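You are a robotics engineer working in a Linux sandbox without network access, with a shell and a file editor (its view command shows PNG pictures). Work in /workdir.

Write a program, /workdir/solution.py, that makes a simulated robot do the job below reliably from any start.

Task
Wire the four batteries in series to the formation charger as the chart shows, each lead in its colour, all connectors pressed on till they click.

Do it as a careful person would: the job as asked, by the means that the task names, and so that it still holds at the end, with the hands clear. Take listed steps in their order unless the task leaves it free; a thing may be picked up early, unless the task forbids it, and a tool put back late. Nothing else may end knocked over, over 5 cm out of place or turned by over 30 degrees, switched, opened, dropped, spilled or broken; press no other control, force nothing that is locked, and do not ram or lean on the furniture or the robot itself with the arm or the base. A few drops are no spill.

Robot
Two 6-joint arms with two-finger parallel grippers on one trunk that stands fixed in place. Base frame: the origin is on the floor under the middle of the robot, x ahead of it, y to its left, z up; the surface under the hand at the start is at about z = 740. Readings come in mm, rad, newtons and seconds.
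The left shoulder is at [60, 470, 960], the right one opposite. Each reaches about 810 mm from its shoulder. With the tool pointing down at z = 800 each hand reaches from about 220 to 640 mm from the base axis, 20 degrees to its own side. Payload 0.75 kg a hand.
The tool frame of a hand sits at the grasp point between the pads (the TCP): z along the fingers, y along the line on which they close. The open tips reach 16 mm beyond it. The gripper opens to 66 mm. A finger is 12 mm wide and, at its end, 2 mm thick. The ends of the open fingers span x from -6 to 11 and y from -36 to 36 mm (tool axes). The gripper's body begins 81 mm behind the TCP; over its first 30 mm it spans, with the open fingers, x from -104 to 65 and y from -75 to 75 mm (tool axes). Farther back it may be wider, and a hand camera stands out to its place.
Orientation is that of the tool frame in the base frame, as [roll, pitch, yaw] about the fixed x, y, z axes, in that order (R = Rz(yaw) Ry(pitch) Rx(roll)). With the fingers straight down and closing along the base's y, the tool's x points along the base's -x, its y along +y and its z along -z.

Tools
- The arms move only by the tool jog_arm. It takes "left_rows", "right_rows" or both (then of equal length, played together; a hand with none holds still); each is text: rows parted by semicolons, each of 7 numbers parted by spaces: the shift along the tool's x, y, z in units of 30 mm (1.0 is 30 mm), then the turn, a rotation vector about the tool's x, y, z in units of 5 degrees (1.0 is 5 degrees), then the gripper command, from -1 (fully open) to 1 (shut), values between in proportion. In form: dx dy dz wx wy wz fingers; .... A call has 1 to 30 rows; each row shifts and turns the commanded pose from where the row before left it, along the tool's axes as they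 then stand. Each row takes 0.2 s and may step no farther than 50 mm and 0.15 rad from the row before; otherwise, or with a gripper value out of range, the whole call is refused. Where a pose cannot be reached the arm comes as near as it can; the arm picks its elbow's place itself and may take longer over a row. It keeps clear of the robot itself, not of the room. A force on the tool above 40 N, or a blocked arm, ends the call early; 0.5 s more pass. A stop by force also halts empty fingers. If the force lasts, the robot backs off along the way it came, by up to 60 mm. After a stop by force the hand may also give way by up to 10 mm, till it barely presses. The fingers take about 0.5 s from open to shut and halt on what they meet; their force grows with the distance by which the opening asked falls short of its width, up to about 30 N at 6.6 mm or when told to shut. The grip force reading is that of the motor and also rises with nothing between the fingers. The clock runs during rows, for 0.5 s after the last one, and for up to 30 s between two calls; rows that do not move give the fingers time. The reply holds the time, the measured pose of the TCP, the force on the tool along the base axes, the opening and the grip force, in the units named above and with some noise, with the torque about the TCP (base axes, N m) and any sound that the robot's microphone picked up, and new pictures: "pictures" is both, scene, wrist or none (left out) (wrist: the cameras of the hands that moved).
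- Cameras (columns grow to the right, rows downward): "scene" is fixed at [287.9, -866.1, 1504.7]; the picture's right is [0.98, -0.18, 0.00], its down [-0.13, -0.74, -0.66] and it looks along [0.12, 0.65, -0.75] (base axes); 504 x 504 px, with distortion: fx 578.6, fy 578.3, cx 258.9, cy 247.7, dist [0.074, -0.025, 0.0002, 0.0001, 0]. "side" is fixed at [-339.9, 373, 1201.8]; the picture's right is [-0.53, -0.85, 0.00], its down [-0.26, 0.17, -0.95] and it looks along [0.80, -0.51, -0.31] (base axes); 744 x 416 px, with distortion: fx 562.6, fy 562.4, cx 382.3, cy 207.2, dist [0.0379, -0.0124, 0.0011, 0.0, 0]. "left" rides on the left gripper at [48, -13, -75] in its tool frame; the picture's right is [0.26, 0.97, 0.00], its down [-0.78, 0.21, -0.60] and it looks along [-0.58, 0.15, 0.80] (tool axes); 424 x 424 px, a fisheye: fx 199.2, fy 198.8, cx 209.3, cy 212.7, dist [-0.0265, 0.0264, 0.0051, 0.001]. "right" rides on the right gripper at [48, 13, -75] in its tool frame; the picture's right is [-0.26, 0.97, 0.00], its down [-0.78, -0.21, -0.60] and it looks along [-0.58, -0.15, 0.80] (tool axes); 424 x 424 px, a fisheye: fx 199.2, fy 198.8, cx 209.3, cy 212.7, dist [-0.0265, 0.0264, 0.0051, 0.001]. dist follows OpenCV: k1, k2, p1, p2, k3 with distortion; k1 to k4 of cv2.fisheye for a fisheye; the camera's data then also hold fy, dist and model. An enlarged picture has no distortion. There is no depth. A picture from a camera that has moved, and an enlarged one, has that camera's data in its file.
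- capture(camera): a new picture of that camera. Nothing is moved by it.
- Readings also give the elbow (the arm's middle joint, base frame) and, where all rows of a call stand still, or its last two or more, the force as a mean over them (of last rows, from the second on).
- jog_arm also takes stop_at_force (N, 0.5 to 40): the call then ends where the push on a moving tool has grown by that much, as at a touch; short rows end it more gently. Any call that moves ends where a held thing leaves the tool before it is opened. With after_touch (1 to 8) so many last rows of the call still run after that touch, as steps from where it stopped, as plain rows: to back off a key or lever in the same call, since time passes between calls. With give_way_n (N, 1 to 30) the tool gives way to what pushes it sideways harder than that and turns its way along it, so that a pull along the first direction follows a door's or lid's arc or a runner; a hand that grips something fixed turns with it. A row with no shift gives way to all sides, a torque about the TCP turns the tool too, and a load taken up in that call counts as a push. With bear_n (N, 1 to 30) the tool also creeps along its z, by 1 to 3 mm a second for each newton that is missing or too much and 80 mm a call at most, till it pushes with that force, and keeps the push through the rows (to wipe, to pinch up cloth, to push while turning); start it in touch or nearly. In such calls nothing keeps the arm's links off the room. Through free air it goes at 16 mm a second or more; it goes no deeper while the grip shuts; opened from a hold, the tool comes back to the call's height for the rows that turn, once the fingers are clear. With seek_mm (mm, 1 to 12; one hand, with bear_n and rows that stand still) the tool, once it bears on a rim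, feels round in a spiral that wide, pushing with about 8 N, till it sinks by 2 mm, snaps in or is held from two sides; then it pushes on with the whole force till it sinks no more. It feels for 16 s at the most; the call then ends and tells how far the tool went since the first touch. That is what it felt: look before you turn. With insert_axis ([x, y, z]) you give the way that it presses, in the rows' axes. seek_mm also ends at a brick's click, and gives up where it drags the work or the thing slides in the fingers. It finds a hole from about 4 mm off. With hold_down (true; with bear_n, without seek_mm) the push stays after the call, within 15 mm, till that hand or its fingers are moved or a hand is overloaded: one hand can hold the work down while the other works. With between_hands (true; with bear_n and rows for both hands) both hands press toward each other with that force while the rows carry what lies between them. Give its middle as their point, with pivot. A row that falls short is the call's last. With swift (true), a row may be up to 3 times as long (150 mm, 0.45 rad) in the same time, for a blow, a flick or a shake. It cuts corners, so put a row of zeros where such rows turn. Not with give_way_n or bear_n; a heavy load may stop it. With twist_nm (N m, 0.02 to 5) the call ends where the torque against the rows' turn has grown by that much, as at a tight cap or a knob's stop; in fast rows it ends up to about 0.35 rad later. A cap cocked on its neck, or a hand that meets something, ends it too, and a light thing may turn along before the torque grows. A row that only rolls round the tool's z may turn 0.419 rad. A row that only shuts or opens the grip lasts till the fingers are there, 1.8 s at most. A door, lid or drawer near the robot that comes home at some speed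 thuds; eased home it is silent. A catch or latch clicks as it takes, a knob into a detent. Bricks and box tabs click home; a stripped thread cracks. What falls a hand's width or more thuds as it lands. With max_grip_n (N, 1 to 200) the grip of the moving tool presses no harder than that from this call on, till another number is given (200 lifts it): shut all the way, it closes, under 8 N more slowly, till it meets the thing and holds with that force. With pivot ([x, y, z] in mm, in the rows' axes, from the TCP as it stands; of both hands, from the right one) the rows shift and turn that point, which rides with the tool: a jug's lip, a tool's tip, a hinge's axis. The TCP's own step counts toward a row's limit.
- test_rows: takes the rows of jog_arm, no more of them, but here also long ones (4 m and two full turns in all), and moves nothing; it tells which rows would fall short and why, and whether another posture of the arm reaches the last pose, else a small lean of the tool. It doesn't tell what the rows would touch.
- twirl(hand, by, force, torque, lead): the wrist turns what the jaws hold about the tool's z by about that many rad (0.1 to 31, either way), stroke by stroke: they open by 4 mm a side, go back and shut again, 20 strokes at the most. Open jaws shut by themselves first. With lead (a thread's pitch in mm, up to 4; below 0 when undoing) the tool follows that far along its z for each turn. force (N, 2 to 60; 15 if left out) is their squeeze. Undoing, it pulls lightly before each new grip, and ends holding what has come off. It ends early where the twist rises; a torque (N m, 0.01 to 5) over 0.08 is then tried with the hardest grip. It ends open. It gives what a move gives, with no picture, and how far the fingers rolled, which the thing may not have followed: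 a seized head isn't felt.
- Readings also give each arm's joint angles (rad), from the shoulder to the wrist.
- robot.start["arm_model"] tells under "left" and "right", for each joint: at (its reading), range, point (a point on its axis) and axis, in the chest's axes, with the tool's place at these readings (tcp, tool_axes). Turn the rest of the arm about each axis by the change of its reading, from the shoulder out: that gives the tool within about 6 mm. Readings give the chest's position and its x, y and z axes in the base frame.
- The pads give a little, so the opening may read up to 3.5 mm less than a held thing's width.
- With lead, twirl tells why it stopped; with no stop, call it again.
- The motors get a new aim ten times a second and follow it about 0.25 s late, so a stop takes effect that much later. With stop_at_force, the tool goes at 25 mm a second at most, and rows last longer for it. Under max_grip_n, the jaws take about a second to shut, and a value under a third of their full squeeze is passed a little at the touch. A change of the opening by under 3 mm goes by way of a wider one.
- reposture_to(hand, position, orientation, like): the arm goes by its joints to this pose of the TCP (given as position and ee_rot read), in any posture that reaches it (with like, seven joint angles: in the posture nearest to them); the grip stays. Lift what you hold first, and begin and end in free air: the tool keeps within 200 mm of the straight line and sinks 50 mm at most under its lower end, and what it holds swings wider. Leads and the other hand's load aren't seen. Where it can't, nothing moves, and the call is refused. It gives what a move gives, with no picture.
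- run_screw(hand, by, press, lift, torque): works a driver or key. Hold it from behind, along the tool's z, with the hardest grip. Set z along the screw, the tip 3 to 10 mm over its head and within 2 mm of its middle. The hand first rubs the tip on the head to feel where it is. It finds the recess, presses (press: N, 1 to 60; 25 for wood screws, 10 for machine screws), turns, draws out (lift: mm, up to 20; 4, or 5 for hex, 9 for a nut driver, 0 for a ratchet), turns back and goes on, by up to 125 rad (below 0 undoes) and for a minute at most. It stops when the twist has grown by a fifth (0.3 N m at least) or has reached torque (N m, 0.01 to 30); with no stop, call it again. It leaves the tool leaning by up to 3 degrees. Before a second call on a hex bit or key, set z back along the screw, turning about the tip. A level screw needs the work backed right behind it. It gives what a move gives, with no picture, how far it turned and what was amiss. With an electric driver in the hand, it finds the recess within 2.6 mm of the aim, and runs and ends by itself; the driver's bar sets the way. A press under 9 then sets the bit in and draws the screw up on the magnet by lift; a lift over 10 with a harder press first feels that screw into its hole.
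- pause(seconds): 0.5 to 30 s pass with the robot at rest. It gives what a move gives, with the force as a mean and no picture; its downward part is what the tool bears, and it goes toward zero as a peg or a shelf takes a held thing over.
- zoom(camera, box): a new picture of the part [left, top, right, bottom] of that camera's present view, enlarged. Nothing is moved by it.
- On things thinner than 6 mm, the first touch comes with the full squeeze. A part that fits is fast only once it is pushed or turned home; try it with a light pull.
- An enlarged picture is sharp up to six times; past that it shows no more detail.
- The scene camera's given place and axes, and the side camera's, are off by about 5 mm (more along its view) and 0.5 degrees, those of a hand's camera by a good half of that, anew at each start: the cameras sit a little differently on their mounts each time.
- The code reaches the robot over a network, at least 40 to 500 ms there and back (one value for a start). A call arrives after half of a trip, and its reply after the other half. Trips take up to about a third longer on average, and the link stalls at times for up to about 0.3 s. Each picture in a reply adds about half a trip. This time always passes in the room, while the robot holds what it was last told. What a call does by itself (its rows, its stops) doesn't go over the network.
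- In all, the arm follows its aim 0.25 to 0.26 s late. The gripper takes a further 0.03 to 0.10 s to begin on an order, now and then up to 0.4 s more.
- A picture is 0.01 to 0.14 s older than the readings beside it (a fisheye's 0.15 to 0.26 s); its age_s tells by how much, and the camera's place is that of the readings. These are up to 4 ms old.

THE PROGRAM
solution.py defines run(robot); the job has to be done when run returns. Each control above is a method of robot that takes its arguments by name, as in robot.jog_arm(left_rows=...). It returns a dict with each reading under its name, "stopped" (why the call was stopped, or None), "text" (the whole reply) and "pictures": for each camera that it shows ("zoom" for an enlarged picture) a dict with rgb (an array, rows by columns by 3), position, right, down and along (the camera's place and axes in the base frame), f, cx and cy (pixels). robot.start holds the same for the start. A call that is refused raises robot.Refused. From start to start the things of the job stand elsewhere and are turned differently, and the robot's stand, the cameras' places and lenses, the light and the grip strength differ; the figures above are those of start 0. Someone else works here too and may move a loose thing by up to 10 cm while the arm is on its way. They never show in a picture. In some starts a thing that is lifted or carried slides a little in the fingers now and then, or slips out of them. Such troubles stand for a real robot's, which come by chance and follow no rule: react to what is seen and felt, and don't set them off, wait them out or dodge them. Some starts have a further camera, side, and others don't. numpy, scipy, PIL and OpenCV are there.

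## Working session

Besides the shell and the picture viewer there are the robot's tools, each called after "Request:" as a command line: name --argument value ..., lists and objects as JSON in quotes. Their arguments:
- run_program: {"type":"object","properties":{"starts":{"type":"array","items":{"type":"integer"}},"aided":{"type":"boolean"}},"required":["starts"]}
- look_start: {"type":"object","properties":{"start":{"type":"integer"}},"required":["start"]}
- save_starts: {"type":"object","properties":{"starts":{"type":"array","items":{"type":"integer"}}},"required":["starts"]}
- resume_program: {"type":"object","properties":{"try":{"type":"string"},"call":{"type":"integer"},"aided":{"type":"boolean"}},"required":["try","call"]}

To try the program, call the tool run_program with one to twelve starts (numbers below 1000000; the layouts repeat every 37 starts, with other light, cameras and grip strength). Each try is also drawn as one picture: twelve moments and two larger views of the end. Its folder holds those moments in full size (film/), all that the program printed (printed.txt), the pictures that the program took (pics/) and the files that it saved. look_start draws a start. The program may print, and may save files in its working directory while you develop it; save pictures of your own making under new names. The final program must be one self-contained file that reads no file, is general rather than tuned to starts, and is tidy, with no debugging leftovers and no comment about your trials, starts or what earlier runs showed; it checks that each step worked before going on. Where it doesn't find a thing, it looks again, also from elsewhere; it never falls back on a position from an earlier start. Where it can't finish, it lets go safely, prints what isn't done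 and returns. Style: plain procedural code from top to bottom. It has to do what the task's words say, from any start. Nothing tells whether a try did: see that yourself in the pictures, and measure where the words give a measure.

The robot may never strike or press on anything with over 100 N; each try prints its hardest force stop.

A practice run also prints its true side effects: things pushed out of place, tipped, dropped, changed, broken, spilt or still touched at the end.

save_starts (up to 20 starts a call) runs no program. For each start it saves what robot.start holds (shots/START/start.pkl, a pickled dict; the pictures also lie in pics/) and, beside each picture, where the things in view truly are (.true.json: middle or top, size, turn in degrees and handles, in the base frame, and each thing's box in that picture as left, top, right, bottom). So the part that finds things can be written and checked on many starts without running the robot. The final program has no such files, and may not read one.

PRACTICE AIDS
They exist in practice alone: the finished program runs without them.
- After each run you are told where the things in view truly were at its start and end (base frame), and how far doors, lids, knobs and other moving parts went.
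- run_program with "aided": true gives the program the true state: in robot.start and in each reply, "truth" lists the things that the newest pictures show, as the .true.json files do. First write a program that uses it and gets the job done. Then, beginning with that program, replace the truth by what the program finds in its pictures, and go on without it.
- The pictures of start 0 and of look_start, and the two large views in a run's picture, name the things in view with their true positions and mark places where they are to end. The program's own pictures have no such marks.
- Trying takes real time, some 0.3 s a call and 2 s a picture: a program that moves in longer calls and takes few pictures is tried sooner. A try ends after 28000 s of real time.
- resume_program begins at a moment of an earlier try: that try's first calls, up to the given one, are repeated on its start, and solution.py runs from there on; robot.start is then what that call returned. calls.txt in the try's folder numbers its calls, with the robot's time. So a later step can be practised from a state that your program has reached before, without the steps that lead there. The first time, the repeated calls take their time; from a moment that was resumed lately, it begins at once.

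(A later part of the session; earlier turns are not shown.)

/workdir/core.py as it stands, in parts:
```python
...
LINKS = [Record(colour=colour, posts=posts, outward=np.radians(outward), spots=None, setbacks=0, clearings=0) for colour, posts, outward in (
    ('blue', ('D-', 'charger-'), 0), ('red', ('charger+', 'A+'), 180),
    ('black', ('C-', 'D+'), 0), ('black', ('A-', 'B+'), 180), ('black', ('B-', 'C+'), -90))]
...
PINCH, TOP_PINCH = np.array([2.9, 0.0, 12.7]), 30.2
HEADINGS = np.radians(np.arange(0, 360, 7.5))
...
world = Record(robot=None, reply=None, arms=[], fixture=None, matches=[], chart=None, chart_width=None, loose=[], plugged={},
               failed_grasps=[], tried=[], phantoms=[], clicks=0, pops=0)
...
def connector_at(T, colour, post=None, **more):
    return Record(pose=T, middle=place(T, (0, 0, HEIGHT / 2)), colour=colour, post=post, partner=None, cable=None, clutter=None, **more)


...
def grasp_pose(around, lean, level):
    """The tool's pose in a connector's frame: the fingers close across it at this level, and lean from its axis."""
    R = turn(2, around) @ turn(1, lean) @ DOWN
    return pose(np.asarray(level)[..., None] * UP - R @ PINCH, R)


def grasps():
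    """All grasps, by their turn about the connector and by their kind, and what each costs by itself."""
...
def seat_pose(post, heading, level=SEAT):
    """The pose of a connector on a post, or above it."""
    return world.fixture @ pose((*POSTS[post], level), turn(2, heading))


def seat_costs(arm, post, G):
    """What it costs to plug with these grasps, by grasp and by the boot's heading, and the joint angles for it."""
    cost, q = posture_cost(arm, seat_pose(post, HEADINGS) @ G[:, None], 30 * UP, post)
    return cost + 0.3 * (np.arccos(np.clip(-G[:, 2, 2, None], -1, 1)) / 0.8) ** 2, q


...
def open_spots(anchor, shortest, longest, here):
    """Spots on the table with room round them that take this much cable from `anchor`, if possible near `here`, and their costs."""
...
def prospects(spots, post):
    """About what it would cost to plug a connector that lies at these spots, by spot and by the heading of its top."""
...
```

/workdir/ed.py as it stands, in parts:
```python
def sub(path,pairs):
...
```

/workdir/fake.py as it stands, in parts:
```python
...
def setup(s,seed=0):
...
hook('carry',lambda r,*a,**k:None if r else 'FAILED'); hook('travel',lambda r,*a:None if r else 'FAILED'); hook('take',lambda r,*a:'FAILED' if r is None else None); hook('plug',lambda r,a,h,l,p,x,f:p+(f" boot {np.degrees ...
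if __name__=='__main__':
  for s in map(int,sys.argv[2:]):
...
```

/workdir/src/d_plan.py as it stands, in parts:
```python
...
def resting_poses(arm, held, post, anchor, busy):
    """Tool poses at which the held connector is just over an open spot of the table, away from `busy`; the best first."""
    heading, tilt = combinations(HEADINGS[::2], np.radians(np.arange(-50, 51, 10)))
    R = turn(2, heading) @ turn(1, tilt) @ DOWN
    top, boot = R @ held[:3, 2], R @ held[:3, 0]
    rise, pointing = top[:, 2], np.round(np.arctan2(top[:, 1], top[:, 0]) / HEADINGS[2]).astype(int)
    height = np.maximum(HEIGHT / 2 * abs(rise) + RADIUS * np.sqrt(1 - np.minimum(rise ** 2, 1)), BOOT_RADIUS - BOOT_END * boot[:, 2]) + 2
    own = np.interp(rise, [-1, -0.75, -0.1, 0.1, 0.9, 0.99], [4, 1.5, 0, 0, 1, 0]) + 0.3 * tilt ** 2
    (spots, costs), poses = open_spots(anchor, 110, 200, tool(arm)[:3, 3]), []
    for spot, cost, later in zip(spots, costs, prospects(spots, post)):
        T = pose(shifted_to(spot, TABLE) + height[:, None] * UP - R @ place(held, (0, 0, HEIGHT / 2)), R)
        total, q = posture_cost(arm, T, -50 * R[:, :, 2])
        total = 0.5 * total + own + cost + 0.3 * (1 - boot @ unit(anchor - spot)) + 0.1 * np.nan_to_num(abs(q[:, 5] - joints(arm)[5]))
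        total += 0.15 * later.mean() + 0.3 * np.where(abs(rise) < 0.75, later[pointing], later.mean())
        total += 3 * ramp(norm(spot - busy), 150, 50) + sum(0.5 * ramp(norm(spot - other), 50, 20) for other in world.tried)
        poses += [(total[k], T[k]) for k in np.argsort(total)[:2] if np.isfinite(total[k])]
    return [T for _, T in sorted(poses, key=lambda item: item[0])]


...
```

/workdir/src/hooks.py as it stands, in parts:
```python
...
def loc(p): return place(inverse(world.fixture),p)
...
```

```bash
cd /workdir && cat > t4.py <<'E'
import sys; sys.argv=['x']
s=open('fake.py').read(); exec(s[:s.index("if __name__")])
setup(33); arm=world.arms[1]; post='D+'; link=LINKS[2]
world.plugged['C-']=connector_at(seat_pose('C-',np.radians(-67)),'black','C-',clicked=True)
anchor=world.plugged['C-'].middle
spots,costs=open_spots(anchor,110,200,anchor); P=prospects(spots,post)
np.set_printoptions(precision=1,linewidth=250)
print(' '*20,np.degrees(HEADINGS[::2]).round())
for sp,c,p in zip(spots,costs,P): print(loc(sp)[:2].round(),round(c,1),p.round(1))
kinds=grasps(); 
for a in world.arms:
  for lean in (-90,-80,-70,-63,-57,-51,-44,-35,-24,0,24,35,44,51,57,63,70,80,90):
    print(a.name,lean,[round(float(seat_costs(a,post,grasp_pose(0,np.radians([lean]),np.array([lv])))[0].min()),1) for lv in (5.5,8,11,TOP_PINCH)])
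E
python3 t4.py
```

```text
                     [  0.  15.  30.  45.  60.  75.  90. 105. 120. 135. 150. 165. 180. 195. 210. 225. 240. 255. 270. 285. 300. 315. 330. 345.]
[  57. -195.] 0.9 [3.8 7.  2.9 2.5 2.5 2.5 2.5 2.5 2.5 2.7 3.2 4.2 4.8 5.8 1.  0.6 0.5 0.5 0.4 0.7 1.1 2.4 2.6 2.9]
[ 107. -195.] 1.1 [3.2 3.2 2.7 2.5 2.5 2.5 2.7 2.8 2.8 2.8 2.8 2.8 3.1 3.2 0.9 0.5 0.5 0.5 0.9 2.8 2.7 2.7 2.7 2.9]
[  17. -195.] 1.2 [7.  7.  3.  2.5 2.5 2.5 2.5 2.5 2.5 2.5 2.5 3.5 7.  7.  1.  0.7 0.5 0.5 0.4 0.4 0.6 0.9 2.  2.6]
[ 147. -185.] 1.4 [3.  3.4 2.5 2.5 2.6 3.  7.  7.  7.  7.  3.2 3.  2.7 2.8 0.8 0.5 0.5 0.9 7.  7.  7.  7.  7.  7. ]
[  77. -225.] 1.5 [2.5 2.5 2.5 2.5 2.5 2.5 2.5 2.5 2.5 2.5 2.5 2.5 2.5 1.3 0.9 0.6 0.5 0.4 0.5 1.  2.4 2.5 2.5 2.5]
[  37. -225.] 1.5 [2.5 2.5 2.5 2.5 2.5 2.5 2.5 2.5 2.5 2.5 2.5 2.5 2.  2.5 0.9 0.6 0.5 0.5 0.4 0.5 0.8 1.2 2.3 2.5]
[ 147. -145.] 1.7 [7.  7.  7.  7.  2.6 3.  7.  7.  7.  7.  7.  3.3 3.4 7.  7.  7.  0.5 0.9 7.  7.  7.  7.  7.  7. ]
[ 147. -105.] 1.9 [7.  7.  7.  7.  7.  7.  7.  7.  7.  7.  7.  7.  7.  7.  7.  7.  7.  4.1 7.  7.  7.  7.  7.  7. ]
[ 177. -165.] 2.0 [5.5 2.8 3.  2.6 2.9 7.  7.  7.  7.  7.  7.  7.  7.  2.7 1.6 0.5 0.7 7.  7.  7.  7.  7.  7.  7. ]
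[ 177. -125.] 2.2 [7.  7.  7.  7.  3.5 7.  7.  7.  7.  7.  7.  7.  7.  7.  2.8 5.9 0.7 7.  7.  7.  7.  7.  7.  7. ]
[147. -65.] 2.2 [7. 7. 7. 7. 7. 7. 7. 7. 7. 7. 7. 7. 7. 7. 7. 7. 7. 7. 7. 7. 7. 7. 7. 7.]
[ 127. -225.] 2.2 [2.5 2.5 2.5 2.5 2.5 2.6 3.1 7.  3.4 2.9 2.5 2.5 1.  1.3 0.8 0.5 0.5 0.6 2.6 7.  7.  3.1 2.5 2.5]
[ -13. -215.] 2.3 [1.9 2.9 2.7 2.5 2.5 2.5 2.5 2.5 2.5 2.5 2.5 2.5 1.9 2.5 1.2 0.7 0.6 0.5 0.4 0.4 0.4 0.6 0.8 0.9]
[177. -85.] 2.4 [7.  7.  7.  7.  7.  7.  7.  7.  7.  7.  7.  7.  7.  7.  7.  6.1 7.  7.  7.  7.  7.  7.  7.  7. ]
left -90 [inf, inf, inf, inf]
left -80 [inf, inf, inf, inf]
left -70 [inf, inf, inf, inf]
left -63 [inf, inf, inf, inf]
left -57 [inf, inf, inf, inf]
left -51 [inf, inf, inf, inf]
left -44 [inf, inf, inf, inf]
left -35 [inf, inf, inf, inf]
left -24 [inf, inf, inf, inf]
left 0 [inf, inf, inf, inf]
left 24 [inf, inf, inf, inf]
left 35 [inf, inf, inf, inf]
left 44 [inf, inf, inf, inf]
left 51 [inf, inf, inf, inf]
left 57 [inf, inf, inf, inf]
left 63 [inf, inf, inf, inf]
left 70 [inf, inf, inf, inf]
left 80 [inf, inf, inf, inf]
left 90 [inf, inf, inf, inf]
right -90 [inf, inf, inf, inf]
right -80 [inf, inf, inf, inf]
right -70 [inf, inf, inf, 2.0]
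right -63 [inf, inf, inf, 0.8]
right -57 [1.9, 1.3, 1.0, 0.6]
right -51 [0.7, 0.5, 0.5, 0.5]
right -44 [0.5, 0.3, 0.3, 0.3]
right -35 [0.3, 0.2, 0.2, 0.2]
right -24 [0.1, 0.1, 0.1, 0.1]
right 0 [inf, inf, inf, inf]
right 24 [0.1, 0.1, 0.1, 0.1]
right 35 [0.3, 0.2, 0.2, 0.2]
right 44 [0.5, 0.4, 0.3, 0.3]
right 51 [1.5, 1.2, 1.0, 0.5]
right 57 [2.8, 2.6, 2.6, 1.2]
right 63 [inf, inf, inf, inf]
right 70 [inf, inf, inf, inf]
right 80 [inf, inf, inf, inf]
right 90 [inf, inf, inf, inf]
```

```bash
cd /workdir && python3 - <<'E'
from ed import sub
sub('src/d_plan.py',[
("        total += 0.15 * later.mean() + 0.3 * np.where(abs(rise) < 0.75, later[pointing], later.mean())\n","        total += 0.6 * np.where(abs(rise) < 0.75, (2 * later[pointing] + later[pointing - 1] + later[(pointing + 1) % len(later)]) / 4, later.mean())\n"),
])
E
./build.sh; export OMP_NUM_THREADS=1; (FAULT=0.2 python3 fake.py q 5 11 > /tmp/f1.txt 2>&1 &); python3 fake.py v 33 > /tmp/f2.txt 2>&1; sleep 100; cat /tmp/f1.txt; sed -n '14,30p' /tmp/f2.txt | cut -c1-200
```

```text
5 only 6
== 11 [525, -100] done 5 moves 1 pivots 2 replugs 3 fails 2 104s
best_option 0.12+1.41 right (64.0,-283.0,756.0) tilt 0 top@0 boot@-93/0 C- lean -12 s 11.0 off 0.0 around 158  
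lay True [-141. -330.]->[  97. -235.] top 1042 near src 3 end off 8 rows 36 
plug C- boot -67 
best_option 7.29+0.00 right (100.1,-233.8,751.0) tilt 90 top@49 boot@139/21 D+ lean 90 s 5.5 off 0.0 around 68  
pivot_plans 0 FAILED 
resting_poses (77.0,-195.0,755.7) tilt 100 top@-105 boot@-19/22 
best_option 2.21+0.00 right (76.2,-195.2,754.3) tilt 100 top@-105 boot@-19/22 D+ lean -63 s 30.2 off 0.0 around -105  
plug D+ boot -173 
best_option 0.11+0.76 right (54.0,-339.0,756.0) tilt 0 top@0 boot@151/0 B+ lean 0 s 11.0 off 0.0 around -173  
lay True [-151. -383.]->[-123. -225.] top 1047 near src 1 end off 6 rows 36 
plug B+ boot -128 
best_option 2.17+0.00 right (-120.2,-203.7,751.0) tilt 90 top@-174 boot@96/35 A- lean 51 s 30.2 off 0.0 around -45  
plug A- boot -173 
best_option 0.08+0.58 right (-84.0,-368.0,756.0) tilt 0 top@0 boot@-31/0 B- lean 0 s 11.0 off 0.0 around 23  
lay True [ -11. -199.]->[ -63. -315.] top 1055 near src 4 end off 3 rows 37 
plug B- boot -83 
best_option 1.38+0.00 right (-53.3,-302.3,751.0) tilt 90 top@66 boot@156/23 C+ lean 51 s 30.2 off 0.0 around 68  
```

Request:
run_program --starts '[189,196,197,198,212,218,221,200,202,204,207,215]' --aided true

```text
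start 189: the program ran to its end; ended at 1846 s after 823 calls; force stops 1, the hardest at 40 N; side effects: none; picture: runs/031_start189/film.png
truly, at the start (base frame, mm): red lead middle [478.0, 331.0, 749.0]; red connector middle [374.0, 267.0, 756.0], turned 19.0 degrees; red connector middle [579.0, 311.0, 756.0], turned 141.0 degrees; black lead middle [496.0, -271.0, 749.0]; black connector middle [427.0, -334.0, 756.0], turned 74.0 degrees; black connector middle [577.0, -280.0, 756.0], turned -120.0 degrees; black lead middle [469.0, -272.0, 752.0]; black connector middle [532.0, -297.0, 756.0], turned -64.0 degrees; black connector middle [376.0, -251.0, 756.0], turned 165.0 degrees; black lead middle [465.0, -389.0, 796.0]; black connector middle [389.0, -411.0, 751.0], turned 164.0 degrees; black connector middle [544.0, -411.0, 751.0], turned 41.0 degrees; blue lead middle [485.0, 364.0, 751.0]; blue connector middle [384.0, 322.0, 756.0], turned 14.0 degrees; blue connector middle [588.0, 366.0, 756.0], turned -134.0 degrees
truly, at the end (base frame, mm): red lead middle [435.0, 157.0, 850.0]; red connector middle [463.0, 74.0, 847.0], turned 103.0 degrees; red connector middle [462.0, 169.0, 848.0], turned 126.0 degrees; black lead middle [437.0, -81.0, 846.0]; black connector middle [464.0, -14.0, 847.0], turned -86.0 degrees; black connector middle [463.0, -86.0, 847.0], turned -114.0 degrees; black lead middle [579.0, -80.0, 856.0]; black connector middle [586.0, -15.0, 848.0], turned 176.0 degrees; black connector middle [588.0, -85.0, 848.0], turned -102.0 degrees; black lead middle [490.0, -178.0, 846.0]; black connector middle [464.0, -174.0, 848.0], turned -108.0 degrees; black connector middle [587.0, -175.0, 848.0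], turned 156.0 degrees; blue lead middle [540.0, 160.0, 855.0]; blue connector middle [587.0, 73.0, 847.0], turned 151.0 degrees; blue connector middle [588.0, 171.0, 847.0], turned 105.0 degrees; knurled thumb nut middle [450.0, -540.0, 750.0], turned -90.0 degrees

start 196: the program ran to its end; ended at 2318 s after 985 calls; force stops 0; side effects: none; picture: runs/031_start196/film.png
truly, at the start (base frame, mm): red lead middle [470.0, 281.0, 749.0]; red connector middle [374.0, 217.0, 756.0], turned 25.0 degrees; red connector middle [579.0, 261.0, 756.0], turned 162.0 degrees; black lead middle [483.0, -335.0, 758.0]; black connector middle [374.0, -374.0, 756.0], turned 98.0 degrees; black connector middle [579.0, -328.0, 756.0], turned 3.0 degrees; black lead middle [495.0, -415.0, 757.0]; black connector middle [383.0, -428.0, 756.0], turned -81.0 degrees; black connector middle [588.0, -383.0, 756.0], turned 15.0 degrees; black lead middle [459.0, -435.0, 760.0]; black connector middle [375.0, -485.0, 756.0], turned 145.0 degrees; black connector middle [579.0, -439.0, 756.0], turned 111.0 degrees; blue lead middle [487.0, 294.0, 755.0]; blue connector middle [384.0, 271.0, 756.0], turned -72.0 degrees; blue connector middle [589.0, 316.0, 756.0], turned 107.0 degrees
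truly, at the end (base frame, mm): red lead middle [450.0, 118.0, 874.0]; red connector middle [463.0, 120.0, 847.0], turned 115.0 degrees; red connector middle [462.0, 24.0, 847.0], turned 117.0 degrees; black lead middle [587.0, -110.0, 848.0]; black connector middle [587.0, -65.0, 848.0], turned -78.0 degrees; black connector middle [588.0, -136.0, 848.0], turned -122.0 degrees; black lead middle [449.0, -146.0, 851.0]; black connector middle [463.0, -63.0, 847.0], turned -139.0 degrees; black connector middle [463.0, -135.0, 848.0], turned -87.0 degrees; black lead middle [541.0, -243.0, 860.0]; black connector middle [463.0, -224.0, 847.0], turned -11.0 degrees; black connector middle [587.0, -224.0, 848.0], turned -102.0 degrees; blue lead middle [594.0, 95.0, 849.0]; blue connector middle [587.0, 119.0, 847.0], turned 49.0 degrees; blue connector middle [587.0, 23.0, 847.0], turned 54.0 degrees; knurled thumb nut middle [450.0, -590.0, 750.0], turned -90.0 degrees

start 197: the program ran to its end; ended at 1877 s after 747 calls; force stops 0; side effects: none; picture: runs/031_start197/film.png
truly, at the start (base frame, mm): red lead middle [479.0, 222.0, 758.0]; red connector middle [379.0, 217.0, 756.0], turned -164.0 degrees; red connector middle [570.0, 268.0, 756.0], turned -48.0 degrees; black lead middle [461.0, -356.0, 755.0]; black connector middle [375.0, -374.0, 756.0], turned 171.0 degrees; black connector middle [579.0, -329.0, 756.0], turned -102.0 degrees; black lead middle [463.0, -365.0, 746.0]; black connector middle [379.0, -434.0, 751.0], turned 106.0 degrees; black connector middle [547.0, -388.0, 751.0], turned 56.0 degrees; black lead middle [453.0, -445.0, 751.0]; black connector middle [375.0, -484.0, 756.0], turned -111.0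 degrees; black connector middle [579.0, -438.0, 756.0], turned -178.0 degrees; blue lead middle [616.0, 234.0, 765.0]; blue connector middle [649.0, 176.0, 757.0], turned -147.0 degrees; blue connector middle [584.0, 361.0, 756.0], turned -92.0 degrees; knurled thumb nut middle [450.0, -590.0, 750.0], turned -90.0 degrees
truly, at the end (base frame, mm): red lead middle [454.0, 76.0, 841.0]; red connector middle [463.0, 120.0, 847.0], turned 119.0 degrees; red connector middle [463.0, 23.0, 848.0], turned 158.0 degrees; black lead middle [567.0, -143.0, 867.0]; black connector middle [588.0, -64.0, 848.0], turned -68.0 degrees; black connector middle [588.0, -135.0, 848.0], turned -99.0 degrees; black lead middle [506.0, -261.0, 852.0]; black connector middle [463.0, -224.0, 847.0], turned -82.0 degrees; black connector middle [587.0, -224.0, 847.0], turned -113.0 degrees; black lead middle [431.0, -105.0, 842.0]; black connector middle [463.0, -64.0, 848.0], turned -158.0 degrees; black connector middle [463.0, -136.0, 847.0], turned -133.0 degrees; blue lead middle [570.0, 85.0, 853.0]; blue connector middle [586.0, 25.0, 848.0], turned 98.0 degrees; blue connector middle [587.0, 120.0, 848.0], turned 115.0 degrees; knurled thumb nut middle [450.0, -590.0, 750.0], turned -90.0 degrees

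start 198: the program ran to its end; ended at 1409 s after 627 calls; force stops 0; side effects: none; picture: runs/031_start198/film.png
truly, at the start (base frame, mm): red lead middle [466.0, 239.0, 755.0]; red connector middle [374.0, 217.0, 756.0], turned -116.0 degrees; red connector middle [579.0, 260.0, 756.0], turned 112.0 degrees; black lead middle [481.0, -377.0, 749.0]; black connector middle [549.0, -464.0, 756.0], turned 121.0 degrees; black connector middle [530.0, -303.0, 756.0], turned -153.0 degrees; black lead middle [478.0, -442.0, 750.0]; black connector middle [384.0, -428.0, 756.0], turned -105.0 degrees; black connector middle [589.0, -383.0, 756.0], turned -112.0 degrees; black lead middle [675.0, -489.0, 788.0]; black connector middle [696.0, -465.0, 756.0], turned -30.0 degrees; black connector middle [653.0, -486.0, 756.0], turned 167.0 degrees; blue lead middle [595.0, 256.0, 755.0]; blue connector middle [509.0, 245.0, 756.0], turned 142.0 degrees; blue connector middle [717.0, 202.0, 756.0], turned 134.0 degrees
truly, at the end (base frame, mm): red lead middle [449.0, 99.0, 867.0]; red connector middle [463.0, 24.0, 847.0], turned -8.0 degrees; red connector middle [463.0, 119.0, 848.0], turned 116.0 degrees; black lead middle [602.0, -123.0, 844.0]; black connector middle [588.0, -135.0, 848.0], turned -150.0 degrees; black connector middle [587.0, -64.0, 847.0], turned -63.0 degrees; black lead middle [429.0, -139.0, 860.0]; black connector middle [462.0, -65.0, 847.0], turned 177.0 degrees; black connector middle [463.0, -136.0, 848.0], turned -116.0 degrees; black lead middle [526.0, -237.0, 855.0]; black connector middle [463.0, -224.0, 848.0], turned -90.0 degrees; black connector middle [587.0, -224.0, 847.0], turned 164.0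 degrees; blue lead middle [562.0, 108.0, 853.0]; blue connector middle [587.0, 24.0, 847.0], turned -174.0 degrees; blue connector middle [587.0, 118.0, 848.0], turned 150.0 degrees; knurled thumb nut middle [450.0, -590.0, 750.0], turned -90.0 degrees

start 212: the program ran to its end; ended at 1665 s after 693 calls; force stops 0; side effects: none; picture: runs/031_start212/film.png
truly, at the start (base frame, mm): red lead middle [482.0, 379.0, 749.0]; red connector middle [374.0, 317.0, 756.0], turned 15.0 degrees; red connector middle [578.0, 361.0, 756.0], turned 128.0 degrees; black lead middle [462.0, -256.0, 756.0]; black connector middle [373.0, -274.0, 756.0], turned 160.0 degrees; black connector middle [579.0, -229.0, 756.0], turned -98.0 degrees; black lead middle [516.0, -187.0, 760.0]; black connector middle [607.0, -172.0, 756.0], turned -94.0 degrees; black connector middle [482.0, -184.0, 756.0], turned -169.0 degrees; black lead middle [478.0, -328.0, 749.0]; black connector middle [374.0, -383.0, 756.0], turned -4.0 degrees; black connector middle [579.0, -339.0, 756.0], turned 135.0 degrees; blue lead middle [476.0, 389.0, 761.0]; blue connector middle [383.0, 372.0, 756.0], turned 177.0 degrees; blue connector middle [589.0, 416.0, 756.0], turned -92.0 degrees
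truly, at the end (base frame, mm): red lead middle [439.0, 211.0, 851.0]; red connector middle [463.0, 124.0, 847.0], turned 104.0 degrees; red connector middle [463.0, 220.0, 847.0], turned 105.0 degrees; black lead middle [570.0, -42.0, 858.0]; black connector middle [588.0, 37.0, 848.0], turned -31.0 degrees; black connector middle [587.0, -36.0, 847.0], turned -89.0 degrees; black lead middle [533.0, -160.0, 854.0]; black connector middle [463.0, -124.0, 847.0], turned -105.0 degrees; black connector middle [587.0, -124.0, 848.0], turned -95.0 degrees; black lead middle [443.0, -41.0, 851.0]; black connector middle [463.0, 36.0, 847.0], turned -163.0 degrees; black connector middle [464.0, -36.0, 848.0], turned -140.0 degrees; blue lead middle [591.0, 171.0, 866.0]; blue connector middle [587.0, 220.0, 847.0], turned 67.0 degrees; blue connector middle [587.0, 124.0, 848.0], turned -74.0 degrees; knurled thumb nut middle [450.0, -490.0, 750.0], turned -90.0 degrees

start 218: the program ran to its end; ended at 1629 s after 789 calls; force stops 0; side effects: none; picture: runs/031_start218/film.png
truly, at the start (base frame, mm): red lead middle [454.0, 194.0, 751.0]; red connector middle [375.0, 165.0, 756.0], turned -122.0 degrees; red connector middle [578.0, 212.0, 756.0], turned -154.0 degrees; black lead middle [517.0, -443.0, 758.0]; black connector middle [514.0, -349.0, 756.0], turned 8.0 degrees; black connector middle [441.0, -518.0, 756.0], turned -31.0 degrees; black lead middle [475.0, -456.0, 753.0]; black connector middle [385.0, -479.0, 756.0], turned 147.0 degrees; black connector middle [590.0, -433.0, 756.0], turned -93.0 degrees; black lead middle [471.0, -463.0, 749.0]; black connector middle [374.0, -533.0, 756.0], turned 40.0 degrees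; black connector middle [579.0, -489.0, 756.0], turned 151.0 degrees; blue lead middle [481.0, 242.0, 757.0]; blue connector middle [383.0, 221.0, 756.0], turned -109.0 degrees; blue connector middle [589.0, 266.0, 756.0], turned 102.0 degrees
truly, at the end (base frame, mm): red lead middle [453.0, 15.0, 852.0]; red connector middle [464.0, 70.0, 849.0], turned 163.0 degrees; red connector middle [462.0, -27.0, 848.0], turned 161.0 degrees; black lead middle [520.0, -275.0, 849.0]; black connector middle [587.0, -274.0, 848.0], turned -97.0 degrees; black connector middle [464.0, -274.0, 848.0], turned -81.0 degrees; black lead middle [565.0, -199.0, 856.0]; black connector middle [587.0, -114.0, 847.0], turned -63.0 degrees; black connector middle [587.0, -186.0, 848.0], turned -77.0 degrees; black lead middle [431.0, -198.0, 857.0]; black connector middle [463.0, -114.0, 847.0], turned -157.0 degrees; black connector middle [464.0, -186.0, 847.0], turned -128.0 degrees; blue lead middle [588.0, 36.0, 845.0]; blue connector middle [587.0, -27.0, 847.0], turned 14.0 degrees; blue connector middle [587.0, 69.0, 847.0], turned 104.0 degrees; knurled thumb nut middle [450.0, -640.0, 750.0], turned -90.0 degrees

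start 221: the program ran to its end; ended at 1392 s after 648 calls; force stops 0; side effects: none; picture: runs/031_start221/film.png
truly, at the start (base frame, mm): red lead middle [465.0, 234.0, 755.0]; red connector middle [374.0, 216.0, 756.0], turned 155.0 degrees; red connector middle [580.0, 260.0, 756.0], turned -95.0 degrees; black lead middle [471.0, -348.0, 755.0]; black connector middle [373.0, -375.0, 756.0], turned 78.0 degrees; black connector middle [579.0, -329.0, 756.0], turned -113.0 degrees; black lead middle [477.0, -382.0, 756.0]; black connector middle [384.0, -429.0, 756.0], turned 131.0 degrees; black connector middle [589.0, -385.0, 756.0], turned 93.0 degrees; black lead middle [495.0, -432.0, 752.0]; black connector middle [374.0, -484.0, 756.0], turned 50.0 degrees; black connector middle [579.0, -440.0, 756.0], turned 55.0 degrees; blue lead middle [566.0, 367.0, 749.0]; blue connector middle [453.0, 337.0, 756.0], turned 50.0 degrees; blue connector middle [685.0, 347.0, 756.0], turned 138.0 degrees; knurled thumb nut middle [450.0, -590.0, 750.0], turned -90.0 degrees
truly, at the end (base frame, mm): red lead middle [472.0, 108.0, 860.0]; red connector middle [462.0, 22.0, 848.0], turned 169.0 degrees; red connector middle [463.0, 120.0, 847.0], turned 86.0 degrees; black lead middle [568.0, -136.0, 872.0]; black connector middle [589.0, -63.0, 848.0], turned -60.0 degrees; black connector middle [587.0, -136.0, 847.0], turned -108.0 degrees; black lead middle [439.0, -134.0, 844.0]; black connector middle [463.0, -64.0, 847.0], turned -111.0 degrees; black connector middle [463.0, -135.0, 848.0], turned -128.0 degrees; black lead middle [514.0, -212.0, 840.0]; black connector middle [587.0, -226.0, 848.0], turned -167.0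 degrees; black connector middle [463.0, -225.0, 847.0], turned -99.0 degrees; blue lead middle [566.0, 87.0, 853.0]; blue connector middle [587.0, 120.0, 847.0], turned 115.0 degrees; blue connector middle [586.0, 24.0, 847.0], turned -177.0 degrees; knurled thumb nut middle [450.0, -590.0, 750.0], turned -90.0 degrees

start 200: the program ran to its end; ended at 2504 s after 1101 calls; force stops 4, the hardest at 42 N; side effects: none; picture: runs/031_start200/film.png
truly, at the start (base frame, mm): red lead middle [408.0, 160.0, 748.0]; red connector middle [374.0, 167.0, 756.0], turned 87.0 degrees; red connector middle [478.0, 161.0, 756.0], turned 106.0 degrees; black lead middle [375.0, -452.0, 758.0]; black connector middle [273.0, -474.0, 756.0], turned 121.0 degrees; black connector middle [479.0, -429.0, 756.0], turned -68.0 degrees; black lead middle [543.0, -519.0, 749.0]; black connector middle [537.0, -478.0, 756.0], turned -155.0 degrees; black connector middle [651.0, -501.0, 756.0], turned 169.0 degrees; black lead middle [583.0, -486.0, 758.0]; black connector middle [527.0, -586.0, 756.0], turned 44.0 degrees; black connector middle [531.0, -383.0, 756.0], turned -47.0 degrees; blue lead middle [403.0, 222.0, 753.0]; blue connector middle [285.0, 171.0, 756.0], turned 34.0 degrees; blue connector middle [489.0, 218.0, 756.0], turned -23.0 degrees
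truly, at the end (base frame, mm): red lead middle [353.0, -12.0, 862.0]; red connector middle [363.0, -76.0, 848.0], turned 130.0 degrees; red connector middle [363.0, 19.0, 847.0], turned 80.0 degrees; black lead middle [446.0, -230.0, 850.0]; black connector middle [486.0, -164.0, 847.0], turned -66.0 degrees; black connector middle [487.0, -236.0, 848.0], turned -83.0 degrees; black lead middle [367.0, -218.0, 860.0]; black connector middle [363.0, -236.0, 847.0], turned -105.0 degrees; black connector middle [363.0, -164.0, 847.0], turned 7.0 degrees; black lead middle [448.0, -350.0, 849.0]; black connector middle [487.0, -324.0, 847.0], turned -90.0 degrees; black connector middle [363.0, -324.0, 847.0], turned 22.0 degrees; blue lead middle [495.0, -12.0, 856.0]; blue connector middle [487.0, 20.0, 847.0], turned 80.0 degrees; blue connector middle [488.0, -76.0, 847.0], turned -85.0 degrees; red-tipped plate group middle [615.0, 500.0, 873.0], turned 0.0 degrees

start 202: the program ran to its end; ended at 1364 s after 609 calls; force stops 0; side effects: none; picture: runs/031_start202/film.png
truly, at the start (base frame, mm): red lead middle [422.0, 221.0, 749.0]; red connector middle [525.0, 261.0, 756.0], turned 148.0 degrees; red connector middle [350.0, 111.0, 756.0], turned 61.0 degrees; black lead middle [437.0, -451.0, 757.0]; black connector middle [323.0, -473.0, 756.0], turned -68.0 degrees; black connector middle [529.0, -429.0, 756.0], turned 58.0 degrees; black lead middle [519.0, -478.0, 757.0]; black connector middle [492.0, -571.0, 756.0], turned -162.0 degrees; black connector middle [597.0, -395.0, 756.0], turned 146.0 degrees; black lead middle [643.0, -451.0, 752.0]; black connector middle [545.0, -506.0, 756.0], turned -26.0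 degrees; black connector middle [683.0, -373.0, 756.0], turned 90.0 degrees; blue lead middle [427.0, 150.0, 750.0]; blue connector middle [334.0, 172.0, 756.0], turned -87.0 degrees; blue connector middle [539.0, 216.0, 756.0], turned -141.0 degrees; knurled thumb nut middle [400.0, -690.0, 750.0], turned -90.0 degrees
truly, at the end (base frame, mm): red lead middle [395.0, -17.0, 853.0]; red connector middle [413.0, 19.0, 847.0], turned 120.0 degrees; red connector middle [412.0, -76.0, 848.0], turned 177.0 degrees; black lead middle [537.0, -213.0, 849.0]; black connector middle [537.0, -236.0, 847.0], turned -76.0 degrees; black connector middle [537.0, -164.0, 848.0], turned -178.0 degrees; black lead middle [380.0, -237.0, 848.0]; black connector middle [413.0, -236.0, 847.0], turned -114.0 degrees; black connector middle [413.0, -164.0, 848.0], turned 179.0 degrees; black lead middle [471.0, -331.0, 854.0]; black connector middle [537.0, -324.0, 848.0], turned -98.0 degrees; black connector middle [413.0, -325.0, 848.0], turned -80.0 degrees; blue lead middle [523.0, 6.0, 850.0]; blue connector middle [537.0, -76.0, 847.0], turned 52.0 degrees; blue connector middle [537.0, 19.0, 847.0], turned 111.0 degrees; knurled thumb nut middle [400.0, -690.0, 750.0], turned -90.0 degrees

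start 204: the program ran to its end; ended at 1456 s after 679 calls; force stops 0; side effects: none; picture: runs/031_start204/film.png
truly, at the start (base frame, mm): red lead middle [374.0, 141.0, 749.0]; red connector middle [274.0, 116.0, 756.0], turned 74.0 degrees; red connector middle [478.0, 161.0, 756.0], turned -110.0 degrees; black lead middle [316.0, -202.0, 781.0]; black connector middle [277.0, -273.0, 756.0], turned 99.0 degrees; black connector middle [313.0, -223.0, 757.0], turned 8.0 degrees; black lead middle [365.0, -503.0, 754.0]; black connector middle [284.0, -529.0, 756.0], turned 133.0 degrees; black connector middle [489.0, -484.0, 756.0], turned -128.0 degrees; black lead middle [368.0, -549.0, 750.0]; black connector middle [274.0, -584.0, 756.0], turned 88.0 degrees; black connector middle [478.0, -539.0, 756.0], turned -128.0 degrees; blue lead middle [559.0, 50.0, 753.0]; blue connector middle [574.0, 166.0, 756.0], turned -128.0 degrees; blue connector middle [544.0, -28.0, 756.0], turned 170.0 degrees; knurled thumb nut middle [350.0, -690.0, 750.0], turned -90.0 degrees
truly, at the end (base frame, mm): red lead middle [351.0, 6.0, 868.0]; red connector middle [363.0, -78.0, 848.0], turned 163.0 degrees; red connector middle [363.0, 20.0, 847.0], turned 99.0 degrees; black lead middle [360.0, -217.0, 886.0]; black connector middle [362.0, -236.0, 848.0], turned -66.0 degrees; black connector middle [364.0, -164.0, 847.0], turned -170.0 degrees; black lead middle [462.0, -226.0, 843.0]; black connector middle [486.0, -164.0, 848.0], turned -94.0 degrees; black connector middle [487.0, -236.0, 848.0], turned -68.0 degrees; black lead middle [405.0, -361.0, 828.0]; black connector middle [363.0, -324.0, 847.0], turned -82.0 degrees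; black connector middle [487.0, -324.0, 847.0], turned -105.0 degrees; blue lead middle [486.0, 8.0, 852.0]; blue connector middle [487.0, 21.0, 847.0], turned 139.0 degrees; blue connector middle [487.0, -76.0, 847.0], turned 136.0 degrees; red-tipped plate group middle [615.0, 500.0, 873.0], turned 0.0 degrees

start 207: the program ran to its end; ended at 1141 s after 529 calls; force stops 0; side effects: none; picture: runs/031_start207/film.png
truly, at the start (base frame, mm): red lead middle [323.0, 58.0, 752.0]; red connector middle [344.0, 138.0, 756.0], turned -66.0 degrees; red connector middle [302.0, 109.0, 756.0], turned -124.0 degrees; black lead middle [420.0, -350.0, 749.0]; black connector middle [324.0, -423.0, 756.0], turned 50.0 degrees; black connector middle [529.0, -379.0, 756.0], turned 138.0 degrees; black lead middle [444.0, -454.0, 752.0]; black connector middle [334.0, -478.0, 756.0], turned -2.0 degrees; black connector middle [538.0, -435.0, 757.0], turned -114.0 degrees; black lead middle [432.0, -510.0, 756.0]; black connector middle [324.0, -534.0, 756.0], turned -74.0 degrees; black connector middle [528.0, -490.0, 756.0], turned 79.0 degrees; blue lead middle [460.0, 204.0, 748.0]; blue connector middle [536.0, 199.0, 757.0], turned -75.0 degrees; blue connector middle [443.0, 304.0, 756.0], turned -113.0 degrees
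truly, at the end (base frame, mm): red lead middle [386.0, 38.0, 849.0]; red connector middle [412.0, -26.0, 848.0], turned -176.0 degrees; red connector middle [413.0, 69.0, 847.0], turned 111.0 degrees; black lead middle [395.0, -208.0, 849.0]; black connector middle [413.0, -113.0, 847.0], turned -131.0 degrees; black connector middle [413.0, -186.0, 847.0], turned -114.0 degrees; black lead middle [591.0, -179.0, 861.0]; black connector middle [537.0, -114.0, 848.0], turned -58.0 degrees; black connector middle [537.0, -186.0, 847.0], turned -60.0 degrees; black lead middle [502.0, -271.0, 863.0]; black connector middle [412.0, -274.0, 847.0], turned 25.0 degrees; black connector middle [537.0, -274.0, 847.0], turned -107.0 degrees; blue lead middle [523.0, 17.0, 849.0]; blue connector middle [537.0, -26.0, 847.0], turned -76.0 degrees; blue connector middle [538.0, 69.0, 848.0], turned 125.0 degrees; knurled thumb nut middle [400.0, -640.0, 750.0], turned -90.0 degrees

start 215: the program ran to its end; ended at 1963 s after 939 calls; force stops 0; side effects: none; picture: runs/031_start215/film.png
truly, at the start (base frame, mm): red lead middle [421.0, 340.0, 757.0]; red connector middle [323.0, 317.0, 756.0], turned -102.0 degrees; red connector middle [530.0, 361.0, 756.0], turned 99.0 degrees; black lead middle [433.0, -289.0, 755.0]; black connector middle [342.0, -265.0, 756.0], turned -124.0 degrees; black connector middle [519.0, -224.0, 756.0], turned -59.0 degrees; black lead middle [592.0, -146.0, 769.0]; black connector middle [652.0, -67.0, 756.0], turned -158.0 degrees; black connector middle [568.0, -245.0, 756.0], turned 30.0 degrees; black lead middle [678.0, -361.0, 749.0]; black connector middle [586.0, -397.0, 756.0], turned 55.0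 degrees; black connector middle [728.0, -272.0, 756.0], turned -114.0 degrees; blue lead middle [689.0, 423.0, 752.0]; blue connector middle [604.0, 407.0, 756.0], turned -24.0 degrees; blue connector middle [679.0, 411.0, 756.0], turned 90.0 degrees
truly, at the end (base frame, mm): red lead middle [410.0, 198.0, 854.0]; red connector middle [413.0, 124.0, 847.0], turned -40.0 degrees; red connector middle [413.0, 220.0, 847.0], turned 90.0 degrees; black lead middle [534.0, -27.0, 860.0]; black connector middle [538.0, 37.0, 848.0], turned -48.0 degrees; black connector middle [537.0, -36.0, 847.0], turned -99.0 degrees; black lead middle [444.0, -140.0, 848.0]; black connector middle [537.0, -125.0, 848.0], turned -177.0 degrees; black connector middle [413.0, -124.0, 847.0], turned -71.0 degrees; black lead middle [387.0, -43.0, 874.0]; black connector middle [414.0, -35.0, 848.0], turned -132.0 degrees; black connector middle [413.0, 36.0, 848.0], turned -113.0 degrees; blue lead middle [506.0, 218.0, 842.0]; blue connector middle [537.0, 220.0, 847.0], turned 60.0 degrees; blue connector middle [537.0, 124.0, 847.0], turned 144.0 degrees; knurled thumb nut middle [400.0, -490.0, 750.0], turned -90.0 degrees
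```

```bash
cd /workdir && for s in 189 196 197 198 212 218 221 200 202 204 207 215; do echo "== $s $(tail -1 runs/031_start$s/log.txt) $(grep -c Traceback runs/031_start$s/log.txt) | $(grep -c 'plug .* OFF' runs/031_start$s/log.txt) off, $(grep -c UNCLICKED runs/031_start$s/log.txt) unclicked, $(grep -c ' replug' runs/031_start$s/log.txt) replug, $(grep -c 'set_down' runs/031_start$s/log.txt) setdown, $(grep -c 'take FAILED' runs/031_start$s/log.txt) takefail, $(grep -c '!!' runs/031_start$s/log.txt) events"; done; grep '!!' runs/031_*/log.txt | cut -c1-170
```

```text
== 189 [1846s #823] END 10 clicked; cpu 331 0 | 1 off, 0 unclicked, 1 replug, 3 setdown, 1 takefail, 3 events
== 196 [2318s #985] END 10 clicked; cpu 396 0 | 6 off, 1 unclicked, 4 replug, 2 setdown, 1 takefail, 3 events
== 197 [1877s #747] END 10 clicked; cpu 333 0 | 0 off, 0 unclicked, 0 replug, 3 setdown, 0 takefail, 0 events
== 198 [1409s #627] END 10 clicked; cpu 247 0 | 3 off, 0 unclicked, 0 replug, 1 setdown, 1 takefail, 0 events
== 212 [1665s #693] END 10 clicked; cpu 280 0 | 1 off, 0 unclicked, 2 replug, 0 setdown, 0 takefail, 2 events
== 218 [1629s #789] END 10 clicked; cpu 259 0 | 0 off, 1 unclicked, 2 replug, 0 setdown, 2 takefail, 1 events
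== 221 [1392s #648] END 10 clicked; cpu 244 0 | 1 off, 1 unclicked, 1 replug, 0 setdown, 0 takefail, 0 events
== 200 [2504s #1101] END 10 clicked; cpu 423 1 | 7 off, 0 unclicked, 3 replug, 5 setdown, 2 takefail, 9 events
== 202 [1364s #609] END 10 clicked; cpu 234 0 | 2 off, 0 unclicked, 0 replug, 1 setdown, 0 takefail, 0 events
== 204 [1456s #679] END 10 clicked; cpu 275 0 | 1 off, 0 unclicked, 0 replug, 2 setdown, 0 takefail, 0 events
== 207 [1141s #529] END 10 clicked; cpu 219 0 | 0 off, 0 unclicked, 0 replug, 0 setdown, 0 takefail, 0 events
== 215 [1963s #939] END 10 clicked; cpu 393 0 | 0 off, 1 unclicked, 2 replug, 5 setdown, 1 takefail, 1 events
runs/031_start189/log.txt:[357s #169] !! jog_arm stopped in row 9 (left hand): the held thing left the tool; the commanded pose is now the measured one None
runs/031_start189/log.txt:[866s #399] !! jog_arm stopped in row 4 (right hand): the held thing left the tool; the commanded pose is now the measured one None
runs/031_start189/log.txt:[1122s #504] !! jog_arm stopped in row 3 (right hand): the force on the tool passed its limit at 40 N (the readings are from after the stop); th
runs/031_start196/log.txt:[238s #99] !! jog_arm stopped in row 7 (left hand): the held thing left the tool; the commanded pose is now the measured one None
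runs/031_start196/log.txt:[1214s #516] !! jog_arm None pop
runs/031_start196/log.txt:[1382s #587] !! jog_arm None pop
runs/031_start200/log.txt:[967s #409] !! jog_arm None pop
runs/031_start200/log.txt:[1171s #507] !! jog_arm None pop
runs/031_start200/log.txt:[1423s #618] !! jog_arm stopped in row 18 (left hand): the force on the tool passed its limit at 40 N (the readings are from after the stop); th
runs/031_start200/log.txt:[1434s #621] !! jog_arm stopped in row 11 (left hand): the force on the tool passed its limit at 40 N (the readings are from after the stop); th
runs/031_start200/log.txt:[1437s #622] !! jog_arm stopped in row 9 (left hand): the force on the tool passed its limit at 42 N (the readings are from after the stop); the
runs/031_start200/log.txt:[1442s #624] !! jog_arm stopped in row 10 (left hand): the force on the tool passed its limit at 40 N (the readings are from after the stop); th
runs/031_start200/log.txt:[1512s #662] !! jog_arm stopped in row 17 (left hand): the held thing left the tool; the commanded pose is now the measured one None
runs/031_start200/log.txt:[1618s #709] !! jog_arm stopped in row 6 (left hand): the held thing left the tool; the commanded pose is now the measured one thud
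runs/031_start200/log.txt:[2334s #1023] !! jog_arm None pop
runs/031_start212/log.txt:[898s #369] !! jog_arm None pop
runs/031_start212/log.txt:[1037s #428] !! jog_arm None pop
runs/031_start215/log.txt:[1269s #619] !! jog_arm None pop
runs/031_start218/log.txt:[825s #408] !! jog_arm None pop
```

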